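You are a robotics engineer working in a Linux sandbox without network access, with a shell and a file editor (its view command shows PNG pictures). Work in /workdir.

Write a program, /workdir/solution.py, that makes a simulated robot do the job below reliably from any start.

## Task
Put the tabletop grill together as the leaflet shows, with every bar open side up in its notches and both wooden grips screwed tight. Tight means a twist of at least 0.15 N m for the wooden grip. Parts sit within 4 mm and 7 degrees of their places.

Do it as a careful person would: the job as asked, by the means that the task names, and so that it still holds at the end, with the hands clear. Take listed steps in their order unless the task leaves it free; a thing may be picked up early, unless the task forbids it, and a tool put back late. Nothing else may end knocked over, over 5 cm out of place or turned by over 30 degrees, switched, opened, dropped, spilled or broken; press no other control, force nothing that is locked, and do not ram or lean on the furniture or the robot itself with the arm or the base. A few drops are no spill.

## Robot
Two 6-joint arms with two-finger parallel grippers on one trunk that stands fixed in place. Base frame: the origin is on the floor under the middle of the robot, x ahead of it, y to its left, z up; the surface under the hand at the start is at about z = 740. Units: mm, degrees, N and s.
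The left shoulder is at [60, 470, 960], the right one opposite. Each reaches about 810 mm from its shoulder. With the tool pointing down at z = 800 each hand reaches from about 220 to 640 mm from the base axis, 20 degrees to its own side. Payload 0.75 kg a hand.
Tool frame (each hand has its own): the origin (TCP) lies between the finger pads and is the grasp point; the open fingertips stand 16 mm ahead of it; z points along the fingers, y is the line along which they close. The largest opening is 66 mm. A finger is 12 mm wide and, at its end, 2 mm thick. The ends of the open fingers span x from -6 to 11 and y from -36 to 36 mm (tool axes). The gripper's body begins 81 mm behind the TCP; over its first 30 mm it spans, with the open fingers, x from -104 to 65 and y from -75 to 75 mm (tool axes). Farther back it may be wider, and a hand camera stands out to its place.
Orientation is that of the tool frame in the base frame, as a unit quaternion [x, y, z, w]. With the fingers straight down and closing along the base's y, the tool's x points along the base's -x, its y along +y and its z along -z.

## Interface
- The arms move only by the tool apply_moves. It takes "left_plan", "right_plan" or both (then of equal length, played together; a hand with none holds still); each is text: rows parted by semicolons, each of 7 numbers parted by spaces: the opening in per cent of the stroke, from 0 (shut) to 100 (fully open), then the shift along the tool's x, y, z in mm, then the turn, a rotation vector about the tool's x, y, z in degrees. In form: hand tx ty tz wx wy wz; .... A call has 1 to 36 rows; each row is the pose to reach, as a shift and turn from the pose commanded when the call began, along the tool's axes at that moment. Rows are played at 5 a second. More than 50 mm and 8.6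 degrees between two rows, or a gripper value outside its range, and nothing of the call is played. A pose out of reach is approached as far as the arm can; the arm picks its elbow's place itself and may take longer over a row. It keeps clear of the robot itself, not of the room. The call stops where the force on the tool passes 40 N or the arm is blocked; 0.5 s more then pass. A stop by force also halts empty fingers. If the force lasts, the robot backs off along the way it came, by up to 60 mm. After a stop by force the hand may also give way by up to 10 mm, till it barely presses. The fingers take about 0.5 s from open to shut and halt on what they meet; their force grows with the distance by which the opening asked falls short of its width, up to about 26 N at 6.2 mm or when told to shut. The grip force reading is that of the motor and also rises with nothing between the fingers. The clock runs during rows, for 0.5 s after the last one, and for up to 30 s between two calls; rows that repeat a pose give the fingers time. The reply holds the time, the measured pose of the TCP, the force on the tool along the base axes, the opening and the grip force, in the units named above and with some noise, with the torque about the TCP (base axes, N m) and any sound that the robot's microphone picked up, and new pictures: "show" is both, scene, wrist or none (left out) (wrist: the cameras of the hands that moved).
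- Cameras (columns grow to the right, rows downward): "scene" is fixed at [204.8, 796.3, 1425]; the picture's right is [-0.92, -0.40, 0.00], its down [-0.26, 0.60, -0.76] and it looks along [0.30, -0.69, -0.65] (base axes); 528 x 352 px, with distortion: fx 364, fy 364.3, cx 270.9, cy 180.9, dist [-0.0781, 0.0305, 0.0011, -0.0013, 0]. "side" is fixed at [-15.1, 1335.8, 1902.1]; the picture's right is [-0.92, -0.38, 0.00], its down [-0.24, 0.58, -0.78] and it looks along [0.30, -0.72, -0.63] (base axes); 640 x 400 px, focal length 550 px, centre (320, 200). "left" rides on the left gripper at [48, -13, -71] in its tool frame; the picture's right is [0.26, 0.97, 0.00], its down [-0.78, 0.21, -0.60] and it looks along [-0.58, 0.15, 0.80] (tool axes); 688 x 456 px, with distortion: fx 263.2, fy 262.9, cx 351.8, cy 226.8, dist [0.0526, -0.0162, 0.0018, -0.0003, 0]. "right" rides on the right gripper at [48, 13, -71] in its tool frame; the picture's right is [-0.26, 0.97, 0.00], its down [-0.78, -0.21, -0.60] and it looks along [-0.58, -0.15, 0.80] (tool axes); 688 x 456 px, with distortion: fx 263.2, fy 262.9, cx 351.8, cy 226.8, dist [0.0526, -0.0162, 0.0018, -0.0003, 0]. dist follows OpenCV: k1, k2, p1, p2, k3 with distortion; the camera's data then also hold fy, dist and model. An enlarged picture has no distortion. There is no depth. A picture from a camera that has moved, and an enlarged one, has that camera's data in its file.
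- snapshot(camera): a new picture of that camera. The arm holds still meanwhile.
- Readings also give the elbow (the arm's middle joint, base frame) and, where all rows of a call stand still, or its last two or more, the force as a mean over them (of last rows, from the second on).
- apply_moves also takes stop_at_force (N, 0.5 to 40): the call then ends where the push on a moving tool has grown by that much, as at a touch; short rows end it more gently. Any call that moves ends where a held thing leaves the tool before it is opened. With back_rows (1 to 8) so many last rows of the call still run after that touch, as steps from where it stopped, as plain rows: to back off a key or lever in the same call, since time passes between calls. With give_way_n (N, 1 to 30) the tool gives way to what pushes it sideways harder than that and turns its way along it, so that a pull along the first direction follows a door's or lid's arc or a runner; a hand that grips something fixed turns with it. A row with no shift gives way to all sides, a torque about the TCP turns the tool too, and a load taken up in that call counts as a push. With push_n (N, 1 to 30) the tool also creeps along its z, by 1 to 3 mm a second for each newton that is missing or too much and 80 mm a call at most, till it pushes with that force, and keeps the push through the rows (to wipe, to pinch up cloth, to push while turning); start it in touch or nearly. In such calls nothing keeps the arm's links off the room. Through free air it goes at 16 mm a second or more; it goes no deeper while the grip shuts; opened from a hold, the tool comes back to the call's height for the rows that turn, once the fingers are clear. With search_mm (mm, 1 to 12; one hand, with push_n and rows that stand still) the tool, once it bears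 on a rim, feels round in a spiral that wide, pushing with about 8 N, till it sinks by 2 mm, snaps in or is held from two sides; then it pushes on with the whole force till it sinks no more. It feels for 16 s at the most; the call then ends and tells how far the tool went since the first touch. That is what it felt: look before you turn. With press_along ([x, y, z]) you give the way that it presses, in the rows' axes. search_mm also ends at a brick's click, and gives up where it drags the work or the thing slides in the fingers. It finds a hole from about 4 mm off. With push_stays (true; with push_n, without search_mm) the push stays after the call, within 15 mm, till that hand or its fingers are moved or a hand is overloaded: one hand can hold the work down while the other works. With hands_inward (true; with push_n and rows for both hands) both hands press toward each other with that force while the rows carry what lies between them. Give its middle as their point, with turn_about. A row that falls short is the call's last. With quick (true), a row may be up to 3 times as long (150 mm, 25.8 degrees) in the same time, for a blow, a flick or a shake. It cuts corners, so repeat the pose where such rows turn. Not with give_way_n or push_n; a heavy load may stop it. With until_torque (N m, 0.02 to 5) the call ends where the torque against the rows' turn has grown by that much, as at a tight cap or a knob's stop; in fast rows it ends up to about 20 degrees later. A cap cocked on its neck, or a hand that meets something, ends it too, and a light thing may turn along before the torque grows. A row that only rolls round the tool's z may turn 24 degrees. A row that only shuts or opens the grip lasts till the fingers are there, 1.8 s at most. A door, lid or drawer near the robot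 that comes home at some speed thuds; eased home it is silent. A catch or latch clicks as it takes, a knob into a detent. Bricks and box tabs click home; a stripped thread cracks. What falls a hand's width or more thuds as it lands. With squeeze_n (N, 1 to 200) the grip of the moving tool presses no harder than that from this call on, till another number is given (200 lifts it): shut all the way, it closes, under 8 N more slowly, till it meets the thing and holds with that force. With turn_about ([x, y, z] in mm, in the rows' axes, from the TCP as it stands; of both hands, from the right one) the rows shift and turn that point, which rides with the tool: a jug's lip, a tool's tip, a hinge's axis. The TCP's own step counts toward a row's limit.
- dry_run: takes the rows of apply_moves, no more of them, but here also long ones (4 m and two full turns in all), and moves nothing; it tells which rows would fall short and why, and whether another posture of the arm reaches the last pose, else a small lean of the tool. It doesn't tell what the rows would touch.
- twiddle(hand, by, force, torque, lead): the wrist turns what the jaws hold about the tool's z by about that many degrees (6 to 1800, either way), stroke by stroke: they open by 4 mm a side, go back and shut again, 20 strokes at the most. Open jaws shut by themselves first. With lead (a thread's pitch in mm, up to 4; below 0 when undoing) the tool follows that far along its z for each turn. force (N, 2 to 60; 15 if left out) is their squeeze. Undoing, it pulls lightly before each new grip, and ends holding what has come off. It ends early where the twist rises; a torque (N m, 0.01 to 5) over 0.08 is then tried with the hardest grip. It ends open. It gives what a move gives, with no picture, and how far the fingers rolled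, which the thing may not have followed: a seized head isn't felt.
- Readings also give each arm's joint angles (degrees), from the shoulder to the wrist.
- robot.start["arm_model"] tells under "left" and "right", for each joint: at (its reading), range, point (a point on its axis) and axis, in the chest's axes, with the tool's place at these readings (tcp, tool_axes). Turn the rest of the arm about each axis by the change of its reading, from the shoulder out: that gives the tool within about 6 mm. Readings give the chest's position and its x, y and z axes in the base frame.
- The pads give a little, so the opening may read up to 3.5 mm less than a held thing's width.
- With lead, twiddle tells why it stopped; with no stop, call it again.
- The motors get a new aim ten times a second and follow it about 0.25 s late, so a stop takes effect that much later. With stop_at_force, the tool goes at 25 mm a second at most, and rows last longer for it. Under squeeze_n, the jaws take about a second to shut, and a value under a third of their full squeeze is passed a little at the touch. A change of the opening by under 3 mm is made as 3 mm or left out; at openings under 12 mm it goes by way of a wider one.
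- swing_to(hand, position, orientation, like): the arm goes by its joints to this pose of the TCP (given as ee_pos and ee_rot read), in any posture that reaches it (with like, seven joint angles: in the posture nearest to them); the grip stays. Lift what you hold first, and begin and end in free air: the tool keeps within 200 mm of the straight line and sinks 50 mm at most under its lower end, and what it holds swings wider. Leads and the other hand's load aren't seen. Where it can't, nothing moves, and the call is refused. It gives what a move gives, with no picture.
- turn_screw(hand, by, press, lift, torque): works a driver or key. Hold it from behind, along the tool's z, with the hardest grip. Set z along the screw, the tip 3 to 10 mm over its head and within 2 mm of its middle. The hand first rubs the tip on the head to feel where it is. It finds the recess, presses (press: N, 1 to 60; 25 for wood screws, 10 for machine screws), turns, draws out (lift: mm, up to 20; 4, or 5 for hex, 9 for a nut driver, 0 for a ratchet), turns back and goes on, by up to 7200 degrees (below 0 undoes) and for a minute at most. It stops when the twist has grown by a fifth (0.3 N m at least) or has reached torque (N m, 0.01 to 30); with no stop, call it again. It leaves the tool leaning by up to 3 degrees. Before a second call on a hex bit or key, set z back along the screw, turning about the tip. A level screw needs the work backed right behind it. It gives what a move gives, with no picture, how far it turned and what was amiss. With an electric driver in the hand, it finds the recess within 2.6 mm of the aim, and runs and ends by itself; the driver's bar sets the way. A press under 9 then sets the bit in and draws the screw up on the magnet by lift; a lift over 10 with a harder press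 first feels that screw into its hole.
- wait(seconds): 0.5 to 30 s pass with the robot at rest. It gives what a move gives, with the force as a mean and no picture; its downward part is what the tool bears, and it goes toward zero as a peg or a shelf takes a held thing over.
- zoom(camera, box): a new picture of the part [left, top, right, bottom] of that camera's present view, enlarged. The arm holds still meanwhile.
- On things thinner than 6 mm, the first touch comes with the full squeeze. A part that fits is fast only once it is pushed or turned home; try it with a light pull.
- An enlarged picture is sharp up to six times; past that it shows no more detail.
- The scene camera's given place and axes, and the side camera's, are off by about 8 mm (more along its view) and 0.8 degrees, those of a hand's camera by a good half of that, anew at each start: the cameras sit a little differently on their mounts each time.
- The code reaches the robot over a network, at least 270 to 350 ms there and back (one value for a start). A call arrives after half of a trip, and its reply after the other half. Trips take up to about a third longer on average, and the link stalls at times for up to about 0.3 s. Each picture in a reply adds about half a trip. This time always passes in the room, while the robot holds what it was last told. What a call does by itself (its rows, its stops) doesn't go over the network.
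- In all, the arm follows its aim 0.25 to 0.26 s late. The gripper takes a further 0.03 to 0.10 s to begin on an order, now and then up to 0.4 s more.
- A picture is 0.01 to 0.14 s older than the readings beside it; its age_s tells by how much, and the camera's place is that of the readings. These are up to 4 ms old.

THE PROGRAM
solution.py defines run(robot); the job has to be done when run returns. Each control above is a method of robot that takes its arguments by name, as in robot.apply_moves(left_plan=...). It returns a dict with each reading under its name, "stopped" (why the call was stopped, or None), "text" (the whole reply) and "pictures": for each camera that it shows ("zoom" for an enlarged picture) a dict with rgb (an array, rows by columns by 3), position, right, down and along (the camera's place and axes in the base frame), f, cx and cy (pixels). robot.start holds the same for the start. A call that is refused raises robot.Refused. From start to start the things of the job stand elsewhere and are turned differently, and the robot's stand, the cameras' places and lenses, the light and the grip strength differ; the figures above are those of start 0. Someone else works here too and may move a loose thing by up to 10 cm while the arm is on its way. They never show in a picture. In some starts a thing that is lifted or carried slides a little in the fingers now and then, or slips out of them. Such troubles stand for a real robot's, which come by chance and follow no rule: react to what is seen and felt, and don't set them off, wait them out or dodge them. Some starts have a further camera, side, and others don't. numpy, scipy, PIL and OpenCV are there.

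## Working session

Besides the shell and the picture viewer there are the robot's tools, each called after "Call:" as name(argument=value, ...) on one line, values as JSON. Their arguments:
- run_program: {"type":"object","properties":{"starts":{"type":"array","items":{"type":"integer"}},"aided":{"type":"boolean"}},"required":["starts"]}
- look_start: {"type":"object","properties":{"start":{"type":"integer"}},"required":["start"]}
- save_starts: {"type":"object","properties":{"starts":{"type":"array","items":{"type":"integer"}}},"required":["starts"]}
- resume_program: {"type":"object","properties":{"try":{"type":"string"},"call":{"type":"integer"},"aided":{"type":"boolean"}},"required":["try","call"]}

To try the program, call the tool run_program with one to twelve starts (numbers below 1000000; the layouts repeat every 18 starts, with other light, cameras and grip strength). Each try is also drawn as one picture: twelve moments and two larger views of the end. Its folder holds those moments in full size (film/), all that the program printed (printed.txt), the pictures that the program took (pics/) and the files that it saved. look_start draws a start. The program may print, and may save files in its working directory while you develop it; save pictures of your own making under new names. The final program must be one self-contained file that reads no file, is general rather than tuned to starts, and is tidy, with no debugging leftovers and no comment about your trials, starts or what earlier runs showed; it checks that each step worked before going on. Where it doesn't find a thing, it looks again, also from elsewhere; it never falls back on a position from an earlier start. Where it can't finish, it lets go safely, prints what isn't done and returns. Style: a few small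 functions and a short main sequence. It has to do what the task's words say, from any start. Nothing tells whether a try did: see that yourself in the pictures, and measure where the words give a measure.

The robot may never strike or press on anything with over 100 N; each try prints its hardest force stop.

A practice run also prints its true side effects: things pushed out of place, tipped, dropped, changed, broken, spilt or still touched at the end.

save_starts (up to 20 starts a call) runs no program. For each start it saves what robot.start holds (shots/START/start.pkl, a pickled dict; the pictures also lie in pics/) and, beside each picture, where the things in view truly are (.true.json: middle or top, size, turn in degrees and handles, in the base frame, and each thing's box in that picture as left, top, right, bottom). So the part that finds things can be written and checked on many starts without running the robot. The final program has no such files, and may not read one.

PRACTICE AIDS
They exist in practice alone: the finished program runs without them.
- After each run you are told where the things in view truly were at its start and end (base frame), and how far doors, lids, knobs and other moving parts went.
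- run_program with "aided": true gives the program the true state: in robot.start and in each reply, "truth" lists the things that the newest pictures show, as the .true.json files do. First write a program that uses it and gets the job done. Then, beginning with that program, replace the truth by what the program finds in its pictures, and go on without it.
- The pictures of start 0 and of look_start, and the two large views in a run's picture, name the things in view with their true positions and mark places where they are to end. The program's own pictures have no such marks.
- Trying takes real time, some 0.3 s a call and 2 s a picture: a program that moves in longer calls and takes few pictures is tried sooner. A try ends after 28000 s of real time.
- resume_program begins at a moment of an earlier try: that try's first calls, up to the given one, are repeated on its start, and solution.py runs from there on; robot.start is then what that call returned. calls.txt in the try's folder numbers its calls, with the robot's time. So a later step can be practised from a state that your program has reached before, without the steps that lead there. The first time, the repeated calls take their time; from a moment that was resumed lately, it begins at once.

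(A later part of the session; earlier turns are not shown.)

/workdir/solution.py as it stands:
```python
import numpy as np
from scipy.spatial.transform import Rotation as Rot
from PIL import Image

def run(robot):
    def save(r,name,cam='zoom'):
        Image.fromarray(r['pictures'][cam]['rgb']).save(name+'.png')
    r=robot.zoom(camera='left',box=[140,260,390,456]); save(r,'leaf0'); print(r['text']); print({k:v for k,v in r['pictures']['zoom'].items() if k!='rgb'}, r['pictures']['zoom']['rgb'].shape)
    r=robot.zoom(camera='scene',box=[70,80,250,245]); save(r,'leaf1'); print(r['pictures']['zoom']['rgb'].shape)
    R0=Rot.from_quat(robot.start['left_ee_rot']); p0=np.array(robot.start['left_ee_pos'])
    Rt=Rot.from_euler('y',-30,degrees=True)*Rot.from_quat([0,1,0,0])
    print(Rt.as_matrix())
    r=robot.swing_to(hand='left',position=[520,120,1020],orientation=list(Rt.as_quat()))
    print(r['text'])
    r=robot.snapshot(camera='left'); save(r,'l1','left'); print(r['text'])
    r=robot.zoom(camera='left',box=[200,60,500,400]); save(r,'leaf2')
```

Call:
run_program(starts=[0], aided=true)

```text
start 0: the program ran to its end; ended at 4 s after 5 calls; force stops 0; side effects: none; picture: runs/002_start0/film.png
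truly, at the start (base frame, mm): grill firebox middle [519.0, 34.0, 787.0], turned -177.0 degrees; grill bar middle [562.0, 484.0, 761.0], turned -105.0 degrees; grill bar middle [554.0, 455.0, 761.0], turned -105.0 degrees; grill bar middle [546.0, 426.0, 761.0], turned -105.0 degrees; grill bar middle [538.0, 397.0, 761.0], turned -105.0 degrees; grill bar middle [530.0, 368.0, 761.0], turned -105.0 degrees; grill bar middle [522.0, 339.0, 761.0], turned -105.0 degrees; grill bar middle [514.0, 310.0, 761.0], turned -105.0 degrees; notched bearer middle [517.0, -157.0, 766.0], turned -6.0 degrees; notched bearer middle [513.0, -195.0, 766.0], turned -6.0 degrees; grease gutter middle [509.0, -237.0, 756.0], turned -6.0 degrees; coal pan middle [441.0, -308.0, 767.0], turned -6.0 degrees; grease cup middle [569.0, -317.0, 765.0], turned -96.0 degrees; wooden grip middle [628.0, -298.0, 773.0], turned -96.0 degrees; wooden grip middle [623.0, -348.0, 773.0], turned -96.0 degrees; grill parts board middle [507.0, -251.0, 750.0], turned -96.0 degrees
truly, at the end (base frame, mm): grill firebox middle [519.0, 34.0, 787.0], turned -177.0 degrees; grill bar middle [562.0, 484.0, 761.0], turned -105.0 degrees; grill bar middle [554.0, 455.0, 761.0], turned -105.0 degrees; grill bar middle [546.0, 426.0, 761.0], turned -105.0 degrees; grill bar middle [538.0, 397.0, 761.0], turned -105.0 degrees; grill bar middle [530.0, 368.0, 761.0], turned -105.0 degrees; grill bar middle [522.0, 339.0, 761.0], turned -105.0 degrees; grill bar middle [514.0, 310.0, 761.0], turned -105.0 degrees; notched bearer middle [517.0, -157.0, 766.0], turned -6.0 degrees; notched bearer middle [513.0, -195.0, 766.0], turned -6.0 degrees; grease gutter middle [509.0, -237.0, 756.0], turned -6.0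 degrees; coal pan middle [441.0, -308.0, 767.0], turned -6.0 degrees; grease cup middle [569.0, -317.0, 765.0], turned -96.0 degrees; wooden grip middle [628.0, -298.0, 773.0], turned -96.0 degrees; wooden grip middle [623.0, -348.0, 773.0], turned -96.0 degrees; grill parts board middle [507.0, -251.0, 750.0], turned -96.0 degrees
2.38 times; it has an f, cx and cy of its own
{'position': array([ 257.8,  165. , 1164.3]), 'right': array([-0.257 ,  0.9664,  0.0112]), 'down': array([0.7796, 0.2005, 0.5933]), 'along': array([ 0.5712,  0.1612, -0.8049]), 'f': 627.2, 'cx': 544.1, 'cy': -76.5, 'age_s': 0.022} (452, 688, 3)
(354, 528, 3)
[[-0.8660254  0.         0.5      ]
 [ 0.         1.         0.       ]
 [-0.5        0.        -0.8660254]]
time: 2.8
left_ee_pos: [515.2, 121.4, 1010.2]
left_ee_rot: [0.002, 0.969, 0.006, 0.247]
left_ft_force: [-11.5, 11.4, -4.8]
left_torque: [0.08, 0.17, 0.09]
left_grip_width: 65.9
left_grasp_force: 0.0
left_joint angles: [44.3, 30.2, 0.0, 60.5, -21.3, 69.8, 47.9]
left_elbow: [205.0, 329.0, 1189.1]
right_ee_pos: [345.1, -76.2, 1002.1]
right_ee_rot: [-0.001, 1.0, -0.007, -0.005]
right_ft_force: [-3.1, -2.9, -3.1]
right_torque: [0.18, -0.1, 0.04]
right_grip_width: 65.9
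right_grasp_force: 0.0
right_joint angles: [54.1, 27.1, 0.0, 62.5, 0.0, 91.3, 54.0]
right_elbow: [170.9, -316.0, 1200.0]
chest position: [0.0, 0.1, 960.1]
chest axes: [[1.0, 0.0, 0.0], [0.0, 1.0, 0.0], [0.0, 0.0, 1.0]]
taken
```

```bash
cd /workdir; ls -R runs/002_start0; cat runs/002_start0/calls.txt; python3 - <<'E'
from PIL import Image
d='/workdir/runs/002_start0/'
ims=[Image.open(d+n+'.png') for n in ['leaf0','leaf1','l1','leaf2']]
m=Image.new('RGB',(688*2,456*2))
for i,im in enumerate(ims): m.paste(im.rotate(180) if i!=1 else im,((i%2)*688,(i//2)*456))
m.save('/workdir/pics/m.png')
E
```

```text
runs/002_start0:
calls.txt
film
film.png
l1.png
leaf0.png
leaf1.png
leaf2.png
pics
printed.txt
solution.py

runs/002_start0/film:
00_0s.png
01_0s.png
02_0s.png
03_0s.png
04_0s.png
05_0s.png
06_4s.png
07_4s.png
08_4s.png
09_4s.png
10_4s.png
11_4s.png

runs/002_start0/pics:
000_left.json
000_left.png
000_right.json
000_right.png
000_scene.json
000_scene.png
000_side.json
000_side.png
001_zoom.json
001_zoom.png
002_zoom.json
002_zoom.png
004_left.json
004_left.png
005_zoom.json
005_zoom.png
1 0.2 s zoom
2 0.9 s zoom
3 2.8 s swing_to
4 3.1 s snapshot
5 3.8 s zoom
```

View /workdir/pics/m.png

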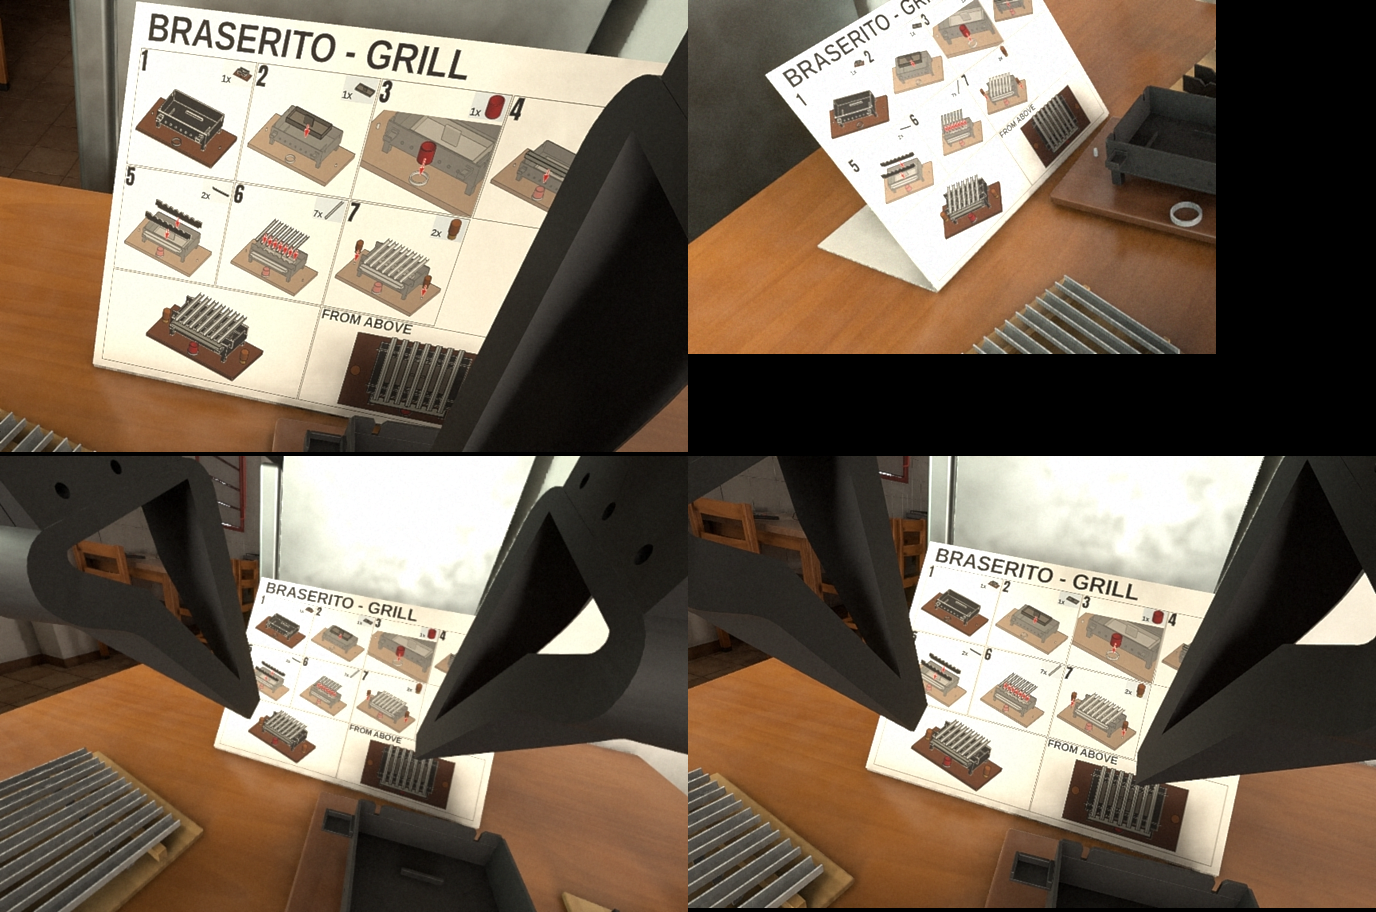

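View /workdir/runs/002_start0/film.png

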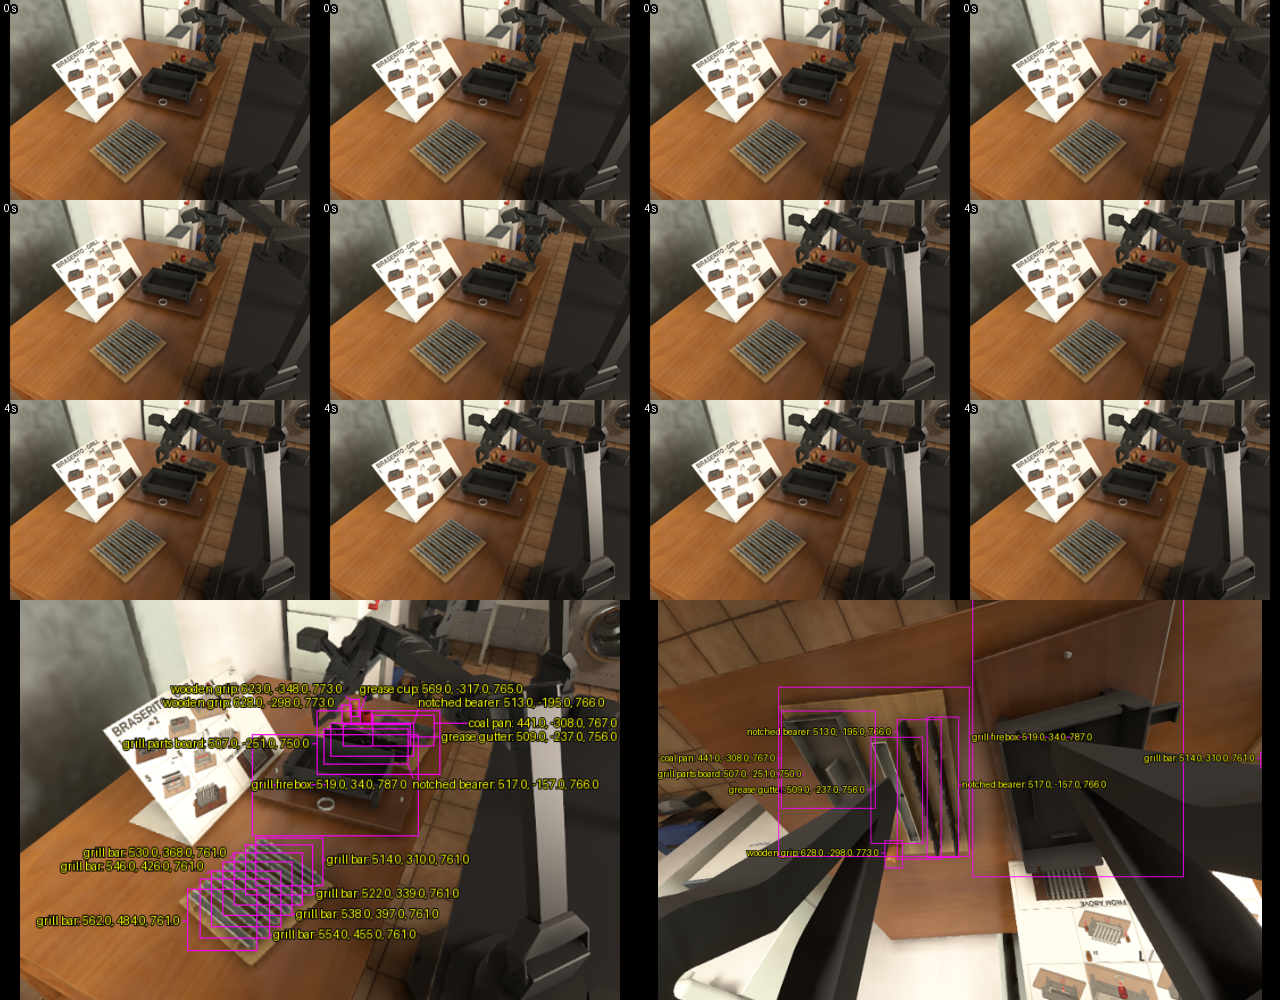

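```bash
mkdir -p /workdir/dev; cd /workdir/dev; cat > lib0.py <<'E'
import numpy as np, pickle, cv2
from scipy.spatial.transform import Rotation as Rot
from PIL import Image
np.set_printoptions(precision=2,suppress=True,linewidth=160)
SIGN={'left':-1,'right':1}
def unit(v):
    v=np.asarray(v,float); return v/np.linalg.norm(v)
def pose(R=np.eye(3),p=(0,0,0)):
    T=np.eye(4); T[:3,:3]=R; T[:3,3]=p; return T
def rot(ax,deg): return Rot.from_euler(ax,deg,degrees=True).as_matrix()
inv=np.linalg.inv
def shoulder(h): return np.array([60,-470*SIGN[h],960.])
def fk(h,q):
    s=SIGN[h]; q1,q2,q4,q5,q6,q7=q
    A=rot('z',s*q1); B=A@rot('y',q2); C=B@rot('y',q4); D=C@rot('z',s*q5)@rot('y',q6)@rot('z',s*q7)
    return pose(D,shoulder(h)+B@[60,0,300]+C@[0,0,300]+D@[0,0,200])
def ik(h,T):
    s=SIGN[h]; w=T[:3,3]-200*T[:3,2]-shoulder(h)
    a=np.degrees(np.arctan2(w[1],w[0])); r=np.hypot(w[0],w[1]); d=np.hypot(r,w[2]); L=np.hypot(60,300)
    c=(d*d-L*L-9e4)/(2*L*300)
    if abs(c)>1: return None
    e=np.arccos(c); up=np.degrees(np.arctan2(r,w[2])-np.arctan2(300*np.sin(e),L+300*np.cos(e)))
    q2=up-11.31; q4=np.degrees(e)+11.31
    M=(rot('z',a)@rot('y',q2+q4)).T@T[:3,:3]
    z=Rot.from_matrix(M).as_euler('ZYZ',degrees=True)
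    return np.array([s*a,q2,q4,s*z[0],z[1],s*z[2]])
def campose(p): return pose(np.column_stack([p['right'],p['down'],p['along']]),p['position'])
def cam_in_tool(h):
    s=SIGN[h]
    R=np.column_stack([[-0.26*s,0.97,0],[-0.78,-0.21*s,-0.6],[-0.58,-0.15*s,0.8]])
    return pose(Rot.from_matrix(R).as_matrix(),[48,13*s,-71])
class Dev:
    def __init__(s,robot):
        s.r=robot; s.last=robot.start; s.grip={'left':100,'right':100}; s.log=[]
    def T(s,h): return pose(Rot.from_quat(s.last[h+'_ee_rot']).as_matrix(),s.last[h+'_ee_pos'])
    def q(s,h): return np.delete(np.array(s.last[h+'_joint angles']),2)
    def swing(s,h,T):
        q=ik(h,T)
        kw={} if q is None else dict(like=[float(x) for x in np.insert(q,2,0)])
        s.last=s.r.swing_to(hand=h,position=[float(x) for x in T[:3,3]],orientation=[float(x) for x in Rot.from_matrix(T[:3,:3]).as_quat()],**kw)
    def rel(s,h,D,step=30,astep=7,hold=0,**kw):
        v=Rot.from_matrix(D[:3,:3]).as_rotvec(degrees=True); t=D[:3,3]
        n=int(max(1,np.ceil(np.linalg.norm(t)/step),np.ceil(np.linalg.norm(v)/astep)))
        rows=[np.r_[s.grip[h],t*k/n,v*k/n] for k in list(range(1,n+1))+[n]*hold]
        s.last=s.r.apply_moves(**{h+'_plan':'; '.join(' '.join('%.3f'%x for x in r) for r in rows)},**kw)
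        if s.last['stopped']: print('stopped',s.last['stopped'])
        return s.last
    def go(s,h,T,**kw): return s.rel(h,inv(s.T(h))@T,**kw)
    def setgrip(s,h,g,**kw):
        s.grip[h]=g; return s.rel(h,np.eye(4),**kw)
    def snap(s,cam,name=None,box=None):
        r=s.r.snapshot(camera=cam) if box is None else s.r.zoom(camera=cam,box=[int(b) for b in box])
        p=dict(r['pictures'][cam if box is None else 'zoom']); p['cam']=cam; p['box']=box
        p['read']={k:v for k,v in r.items() if k not in('pictures','text','arm_model')}
        if 'left_ee_pos' in r: s.last=r
        else: p['read']={k:v for k,v in s.last.items() if k not in('pictures','text','arm_model')}
        if name:
            pickle.dump(p,open(name+'.pkl','wb')); Image.fromarray(p['rgb']).save(name+'.png')
        return p
    def zoom_at(s,cam,pic,X,half,name):
        c=(inv(campose(pic))@np.r_[X,1])[:3]; u=pic['f']*c[:2]/c[2]+[pic['cx'],pic['cy']]
        H,W=pic['rgb'].shape[:2]; hw=half; hh=half*H/W
        u=np.clip(u,[hw,hh],[W-hw,H-hh])
        return s.snap(cam,name,[u[0]-hw,u[1]-hh,u[0]+hw,u[1]+hh])
def toolpose(h,p,tilt=0,roll=0):
    """tool leaning outward in the arm's plane; roll 0: camera toward the shoulder"""
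    d=np.asarray(p,float)-shoulder(h); a=np.degrees(np.arctan2(d[1],d[0]))
    return pose(rot('z',a)@rot('y',180-tilt)@rot('z',roll),p)
def look(h,target,dist,az,el,px=(344,90),spin=0):
    """tool pose that puts target at pixel px; camera sits at azimuth az, elevation el from the target"""
    d=np.array([np.cos(np.radians(el))*np.cos(np.radians(az)),np.cos(np.radians(el))*np.sin(np.radians(az)),np.sin(np.radians(el))])
    C=cam_in_tool(h); ray=C[:3,:3]@unit([(px[0]-344)/263,(px[1]-228)/263,1])
    best=None
    R0=Rot.align_vectors([-d],[ray])[0].as_matrix()
    for a in np.arange(-180,180,5):
        R=Rot.from_rotvec(d*a,degrees=True).as_matrix()@R0
        T=pose(R,np.array(target)+d*dist-R@C[:3,3]); q=ik(h,T)
        if q is None or abs(q[3])>100 or q[4]>120 or abs(q[5])>170 or q[1]>68 or q[2]<20: continue
        c=R[2,2]*100+abs(q[3])*0.2+abs(q[5])*0.05
        if best is None or c<best[0]: best=(c,T)
    return None if best is None else best[1]
def truth(robot,name): return [t for t in robot.start['truth'] if t['name']==name]
E
cat > e1.py <<'E'
def run(robot):
    d=Dev(robot)
    for h in('left','right'): print(h,fk(h,d.q(h))-d.T(h), ik(h,d.T(h)),d.q(h))
    print(type(robot.start['truth']), str(robot.start['truth'])[:300])
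    d.swing('right',toolpose('right',[300,-350,1050]))
    d.swing('left',pose(rot('y',165),[560,130,1010]))
    p=d.snap('left','a0')
    k=0
    for v in (190,250,310):
      for u in (250,340,430):
        d.snap('left',f'leaf{k}',[u-57,v-38,u+57,v+38]); k+=1
E
cat > mk.sh <<'E'
#!/bin/bash
cd /workdir/dev; cat "$@" > /workdir/solution.py
E
chmod +x mk.sh; ./mk.sh lib0.py e1.py
cat > mont.py <<'E'
import sys
from PIL import Image
a=sys.argv[1:]; cols=int(a[0]); sc=float(a[1]); rot=False
if a[2]=='r': rot=True; a=a[1:]
ims=[Image.open(f).convert('RGB') for f in a[2:]]
W=int(max(i.size[0] for i in ims)*sc); H=int(max(i.size[1] for i in ims)*sc)
m=Image.new('RGB',(W*cols,H*((len(ims)+cols-1)//cols)))
for k,i in enumerate(ims):
    if rot: i=i.rotate(180)
    m.paste(i.resize((int(i.size[0]*sc),int(i.size[1]*sc)),Image.LANCZOS),((k%cols)*W,(k//cols)*H))
m.save('/workdir/pics/m.png')
E
```

```text
(no output)
```

Call:
run_program(starts=[0], aided=true)

```text
start 0: the program crashed; ended at 2 s after 2 calls; force stops 0; side effects: none; picture: runs/003_start0/film.png
truly, at the start (base frame, mm): grill firebox middle [519.0, 34.0, 787.0], turned -177.0 degrees; grill bar middle [562.0, 484.0, 761.0], turned -105.0 degrees; grill bar middle [554.0, 455.0, 761.0], turned -105.0 degrees; grill bar middle [546.0, 426.0, 761.0], turned -105.0 degrees; grill bar middle [538.0, 397.0, 761.0], turned -105.0 degrees; grill bar middle [530.0, 368.0, 761.0], turned -105.0 degrees; grill bar middle [522.0, 339.0, 761.0], turned -105.0 degrees; grill bar middle [514.0, 310.0, 761.0], turned -105.0 degrees; notched bearer middle [517.0, -157.0, 766.0], turned -6.0 degrees; notched bearer middle [513.0, -195.0, 766.0], turned -6.0 degrees; grease gutter middle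 [509.0, -237.0, 756.0], turned -6.0 degrees; coal pan middle [441.0, -308.0, 767.0], turned -6.0 degrees; grease cup middle [569.0, -317.0, 765.0], turned -96.0 degrees; wooden grip middle [628.0, -298.0, 773.0], turned -96.0 degrees; wooden grip middle [623.0, -348.0, 773.0], turned -96.0 degrees; grill parts board middle [507.0, -251.0, 750.0], turned -96.0 degrees
truly, at the end (base frame, mm): grill firebox middle [519.0, 34.0, 787.0], turned -177.0 degrees; grill bar middle [562.0, 484.0, 761.0], turned -105.0 degrees; grill bar middle [554.0, 455.0, 761.0], turned -105.0 degrees; grill bar middle [546.0, 426.0, 761.0], turned -105.0 degrees; grill bar middle [538.0, 397.0, 761.0], turned -105.0 degrees; grill bar middle [530.0, 368.0, 761.0], turned -105.0 degrees; grill bar middle [522.0, 339.0, 761.0], turned -105.0 degrees; grill bar middle [514.0, 310.0, 761.0], turned -105.0 degrees; notched bearer middle [517.0, -157.0, 766.0], turned -6.0 degrees; notched bearer middle [513.0, -195.0, 766.0], turned -6.0 degrees; grease gutter middle [509.0, -237.0, 756.0], turned -6.0 degrees; coal pan middle [441.0, -308.0, 767.0], turned -6.0 degrees; grease cup middle [569.0, -317.0, 765.0], turned -96.0 degrees; wooden grip middle [628.0, -298.0, 773.0], turned -96.0 degrees; wooden grip middle [623.0, -348.0, 773.0], turned -96.0 degrees; grill parts board middle [507.0, -251.0, 750.0], turned -96.0 degrees
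left [[ 0.    0.   -0.    0.2 ]
 [ 0.   -0.    0.   -0.35]
 [ 0.    0.    0.   -0.6 ]
 [ 0.    0.    0.    0.  ]] [49.84  5.04 77.4  -0.11 98.23 49.94] [49.8  5.2 77.3  0.  98.3 49.8]
right [[ 0.   -0.   -0.    0.23]
 [-0.   -0.   -0.    0.42]
 [ 0.   -0.    0.   -0.48]
 [ 0.    0.    0.    0.  ]] [54.12 26.88 62.87 -0.06 90.92 54.  ] [54.1 27.1 62.6  0.  91.1 53.9]
<class 'list'> [{'name': 'grill firebox', 'centre': [519.0, 34.0, 787.0], 'size': [380.0, 205.0, 95.0], 'yaw': -177.0, 'tilt': 0, 'foot_top_z': [740.0, 835.0]}, {'name': 'grill bar', 'centre': [562.0, 484.0, 761.0], 'size': [16.0, 176.0, 21.0], 'yaw': -105.0, 'tilt': 0, 'foot_top_z': [751.0, 772.0]}, {'name': 'gri
Traceback (most recent call last):
  File "solution.py", line 88, in run
    d.swing('left',pose(rot('y',165),[560,130,1010]))
    ~~~~~~~^^^^^^^^^^^^^^^^^^^^^^^^^^^^^^^^^^^^^^^^^^
  File "solution.py", line 40, in swing
    s.last=s.r.swing_to(hand=h,position=[float(x) for x in T[:3,3]],orientation=[float(x) for x in Rot.from_matrix(T[:3,:3]).as_quat()],**kw)
           ~~~~~~~~~~~~^^^^^^^^^^^^^^^^^^^^^^^^^^^^^^^^^^^^^^^^^^^^^^^^^^^^^^^^^^^^^^^^^^^^^^^^^^^^^^^^^^^^^^^^^^^^^^^^^^^^^^^^^^^^^^^^^^^^^^
Refused: it found no way there; nothing moved
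```

```bash
cd /workdir/dev; cat > e1.py <<'E'
def run(robot):
    d=Dev(robot)
    d.swing('right',toolpose('right',[300,-350,1050]))
    d.swing('left',pose(rot('y',160),[500,140,1000]))
    p=d.snap('left','a0')
    k=0
    for v in (215,275,335):
      for u in (270,350,420):
        d.snap('left',f'leaf{k}',[u-57,v-38,u+57,v+38]); k+=1
    # firebox views
    F=np.array([519,34,800.])
    for i,(tg,dist,az,el) in enumerate([(F,300,150,70),(F+[-100,0,0],200,150,50),(F+[0,60,-10],200,110,40),(F+[-100,40,0],170,135,80)]):
        T=look('left',tg,dist,az,el)
        print(i,T if T is None else (T[:3,3],ik('left',T)))
        if T is None: continue
        d.swing('left',T); p=d.snap('left',f'f{i}')
        d.zoom_at('left',p,tg,150,f'fz{i}')
E
./mk.sh lib0.py e1.py
```

```text
(no output)
```

Call:
run_program(starts=[0])

```text
start 0: the program ran to its end; ended at 25 s after 24 calls; force stops 0; side effects: none; picture: runs/004_start0/film.png
truly, at the start (base frame, mm): grill firebox middle [519.0, 34.0, 787.0], turned -177.0 degrees; grill bar middle [562.0, 484.0, 761.0], turned -105.0 degrees; grill bar middle [554.0, 455.0, 761.0], turned -105.0 degrees; grill bar middle [546.0, 426.0, 761.0], turned -105.0 degrees; grill bar middle [538.0, 397.0, 761.0], turned -105.0 degrees; grill bar middle [530.0, 368.0, 761.0], turned -105.0 degrees; grill bar middle [522.0, 339.0, 761.0], turned -105.0 degrees; grill bar middle [514.0, 310.0, 761.0], turned -105.0 degrees; notched bearer middle [517.0, -157.0, 766.0], turned -6.0 degrees; notched bearer middle [513.0, -195.0, 766.0], turned -6.0 degrees; grease gutter middle [509.0, -237.0, 756.0], turned -6.0 degrees; coal pan middle [441.0, -308.0, 767.0], turned -6.0 degrees; grease cup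 middle [569.0, -317.0, 765.0], turned -96.0 degrees; wooden grip middle [628.0, -298.0, 773.0], turned -96.0 degrees; wooden grip middle [623.0, -348.0, 773.0], turned -96.0 degrees; grill parts board middle [507.0, -251.0, 750.0], turned -96.0 degrees
truly, at the end (base frame, mm): grill firebox middle [519.0, 34.0, 787.0], turned -177.0 degrees; grill bar middle [562.0, 484.0, 761.0], turned -105.0 degrees; grill bar middle [554.0, 455.0, 761.0], turned -105.0 degrees; grill bar middle [546.0, 426.0, 761.0], turned -105.0 degrees; grill bar middle [538.0, 397.0, 761.0], turned -105.0 degrees; grill bar middle [530.0, 368.0, 761.0], turned -105.0 degrees; grill bar middle [522.0, 339.0, 761.0], turned -105.0 degrees; grill bar middle [514.0, 310.0, 761.0], turned -105.0 degrees; notched bearer middle [517.0, -157.0, 766.0], turned -6.0 degrees; notched bearer middle [513.0, -195.0, 766.0], turned -6.0 degrees; grease gutter middle [509.0, -237.0, 756.0], turned -6.0 degrees; coal pan middle [441.0, -308.0, 767.0], turned -6.0 degrees; grease cup middle [569.0, -317.0, 765.0], turned -96.0 degrees; wooden grip middle [628.0, -298.0, 773.0], turned -96.0 degrees; wooden grip middle [623.0, -348.0, 773.0], turned -96.0 degrees; grill parts board middle [507.0, -251.0, 750.0], turned -96.0 degrees
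0 (array([ 489.33,   70.45, 1020.34]), array([42.56, 46.22, 26.04,  1.14, 95.43, 22.78]))
1 (array([378.33,  62.74, 917.75]), array([ 56.86,  18.91,  97.88, -21.57,  36.62,  32.32]))
2 (array([503.1 , 162.41, 896.83]), array([ 24.24,  26.21,  94.96,  49.7 ,  40.27, -83.06]))
3 (array([439.28,  65.24, 897.12]), array([46.25, 44.37, 52.42,  1.71, 82.04, -2.21]))
```

```bash
cd /workdir/runs/004_start0; python3 ../../dev/mont.py 3 0.75 r leaf8.png leaf7.png leaf6.png leaf5.png leaf4.png leaf3.png leaf2.png leaf1.png leaf0.png; cp ../../pics/m.png ../../pics/m1.png;  python3 ../../dev/mont.py 2 1 r fz0.png fz1.png fz2.png fz3.png
```

```text
(no output)
```

View /workdir/pics/m1.png

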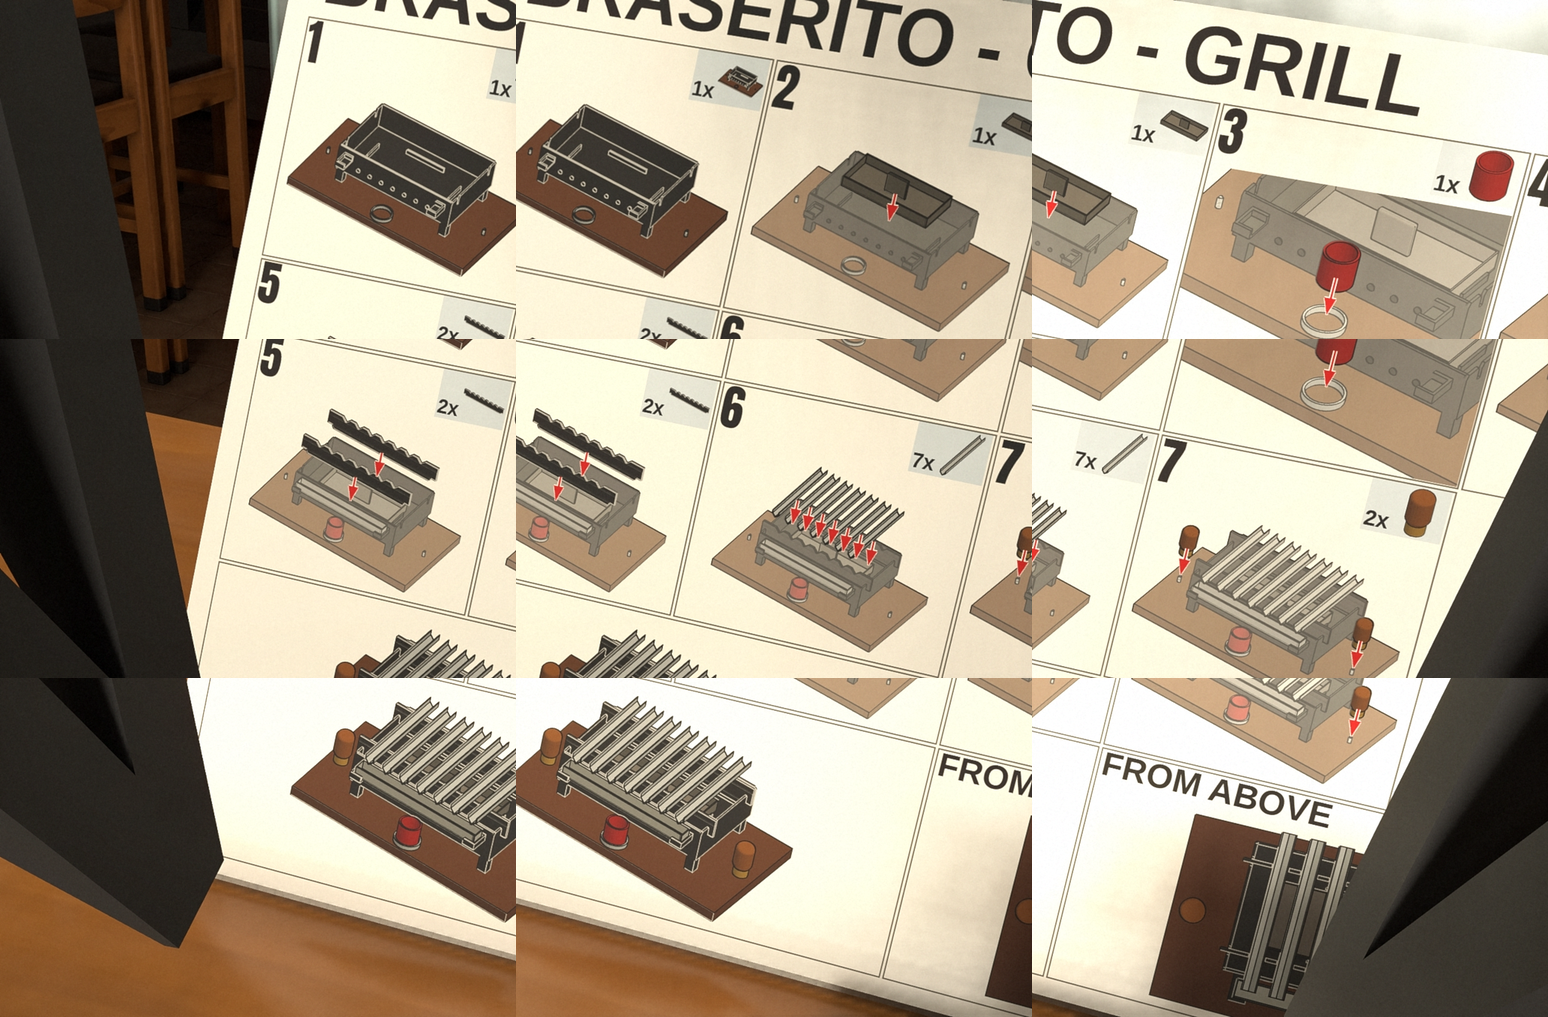

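View /workdir/pics/m.png

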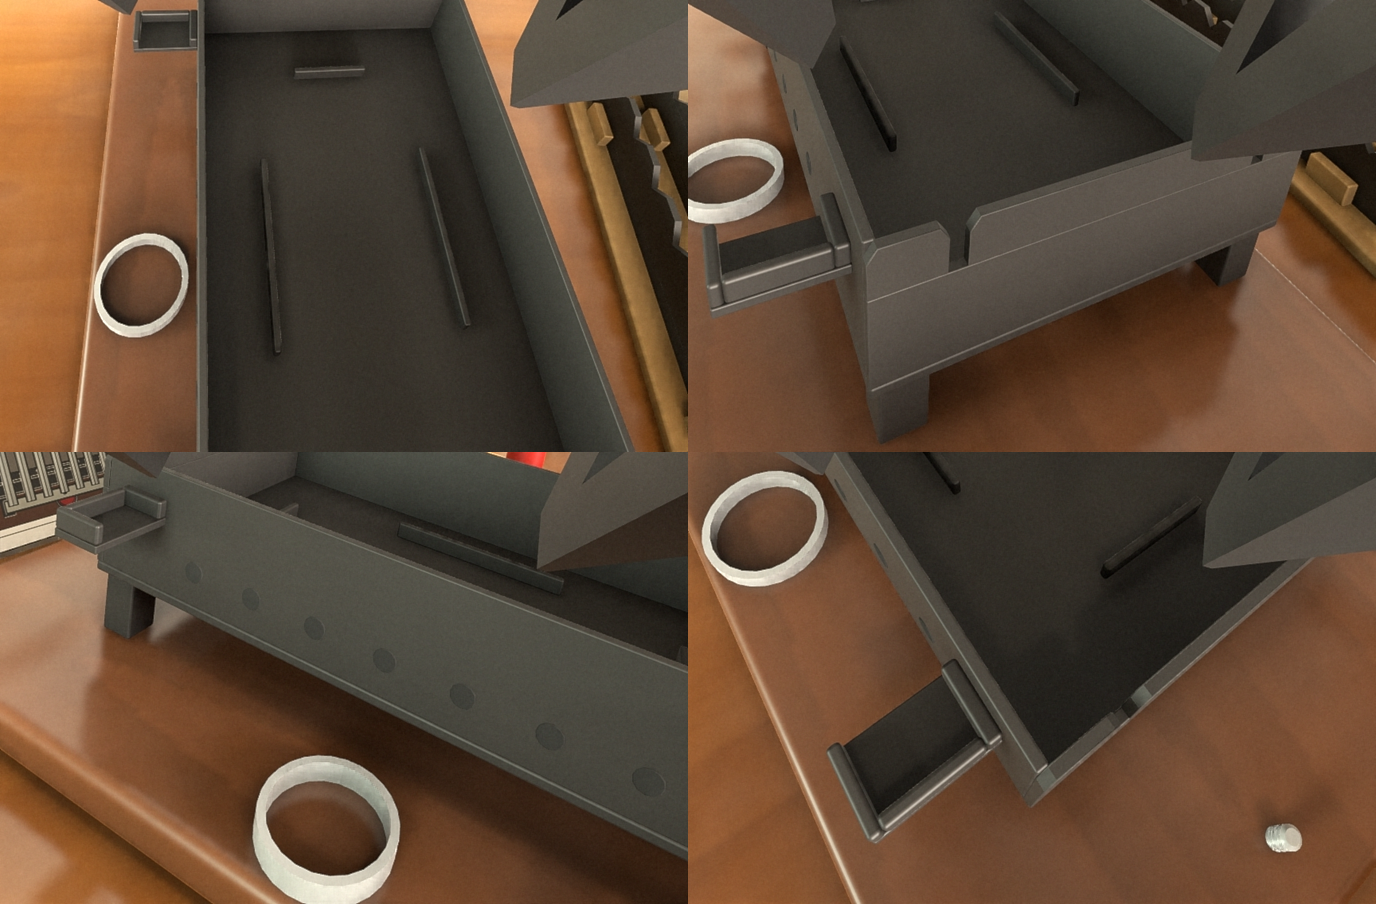

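```bash
cd /workdir/dev; cat > e1.py <<'E'
def view(d,h,name,tg,dist,az,el,half):
    T=look(h,tg,dist,az,el)
    if T is None: print(name,'none'); return
    if T[2,3]<850: print(name,'low',T[:3,3]); return
    try: d.swing(h,T)
    except Exception as e: print(name,e); return
    p=d.snap(h,name); d.zoom_at(h,p,tg,half,name+'z')
def run(robot):
    d=Dev(robot)
    R='right';L='left'
    view(d,R,'p0',[400,-245,760],330,190,75,170)
    view(d,R,'p1',[400,-170,770],240,-100,45,170)
    view(d,R,'p2',[340,-309,770],220,200,55,130)
    view(d,R,'p3',[500,-305,770],200,200,55,80)
    view(d,R,'p4',[310,-190,770],200,200,45,100)
    view(d,R,'p5',[400,-231,760],200,-110,75,170)
    view(d,L,'b0',[418,432,765],300,180,80,150)
    view(d,L,'b1',[350,450,765],200,160,42,110)
    view(d,L,'b2',[380,520,765],220,110,42,140)
    # the gripper, seen by the other hand
    d.swing(R,pose(rot('y',180),[400,-200,950]))
    view(d,L,'g0',[400,-200,1030],380,90,10,150)
    d.swing(R,pose(rot('z',90)@rot('y',180),[400,-200,950]))
    p=d.snap(L,'g1'); d.zoom_at(L,p,[400,-200,1030],150,'g1z')
    d.setgrip(R,0); d.snap(R,'closed'); d.zoom_at(L,p,[400,-200,1000],90,'g2z')
    print(d.last['right_grip_width'],d.last['right_grasp_force'])
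    d.swing(R,pose(rot('y',180),[400,-200,950]))
    d.zoom_at(L,p,[400,-200,1000],90,'g3z')
E
./mk.sh lib0.py e1.py
```

```text
(no output)
```

Call:
run_program(starts=[12])

```text
start 12: the program ran to its end; ended at 46 s after 39 calls; force stops 0; side effects: none; picture: runs/005_start12/film.png
truly, at the start (base frame, mm): grill firebox middle [425.0, -5.0, 787.0], turned 179.0 degrees; grill bar middle [457.0, 513.0, 761.0], turned -116.0 degrees; grill bar middle [444.0, 486.0, 761.0], turned -116.0 degrees; grill bar middle [431.0, 459.0, 761.0], turned -116.0 degrees; grill bar middle [418.0, 432.0, 761.0], turned -116.0 degrees; grill bar middle [405.0, 405.0, 761.0], turned -116.0 degrees; grill bar middle [392.0, 378.0, 761.0], turned -116.0 degrees; grill bar middle [378.0, 351.0, 761.0], turned -116.0 degrees; notched bearer middle [400.0, -151.0, 766.0], turned 0.0 degrees; notched bearer middle [400.0, -189.0, 766.0], turned 0.0 degrees; grease gutter middle [400.0, -231.0, 756.0], turned 0.0 degrees; coal pan middle [340.0, -309.0, 767.0], turned 0.0 degrees; grease cup middle [468.0, -305.0, 765.0], turned -90.0 degrees; wooden grip middle [525.0, -280.0, 773.0], turned -90.0 degrees; wooden grip middle [525.0, -330.0, 773.0], turned -90.0 degrees; grill parts board middle [400.0, -245.0, 750.0], turned -90.0 degrees
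truly, at the end (base frame, mm): grill firebox middle [425.0, -5.0, 787.0], turned 179.0 degrees; grill bar middle [457.0, 513.0, 761.0], turned -116.0 degrees; grill bar middle [444.0, 486.0, 761.0], turned -116.0 degrees; grill bar middle [431.0, 459.0, 761.0], turned -116.0 degrees; grill bar middle [418.0, 432.0, 761.0], turned -116.0 degrees; grill bar middle [405.0, 405.0, 761.0], turned -116.0 degrees; grill bar middle [392.0, 378.0, 761.0], turned -116.0 degrees; grill bar middle [378.0, 351.0, 761.0], turned -116.0 degrees; notched bearer middle [400.0, -151.0, 766.0], turned 0.0 degrees; notched bearer middle [400.0, -189.0, 766.0], turned 0.0 degrees; grease gutter middle [400.0, -231.0, 756.0], turned 0.0 degrees; coal pan middle [340.0, -309.0, 767.0], turned 0.0 degrees; grease cup middle [468.0, -305.0, 765.0], turned -90.0 degrees; wooden grip middle [525.0, -280.0, 773.0], turned -90.0 degrees; wooden grip middle [525.0, -330.0, 773.0], turned -90.0 degrees; grill parts board middle [400.0, -245.0, 750.0], turned -90.0 degrees
0.0 17.9
```

```bash
cd /workdir/runs/005_start12; python3 ../../dev/mont.py 2 1 r p0z.png p1z.png p2z.png p3z.png p4z.png p5z.png; cp ../../pics/m.png ../../pics/m1.png;  python3 ../../dev/mont.py 2 1 r b0z.png b1z.png b2z.png closed.png; cp ../../pics/m.png ../../pics/m2.png; python3 ../../dev/mont.py 2 1 r g0z.png g1z.png g2z.png g3z.png
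```

```text
(no output)
```

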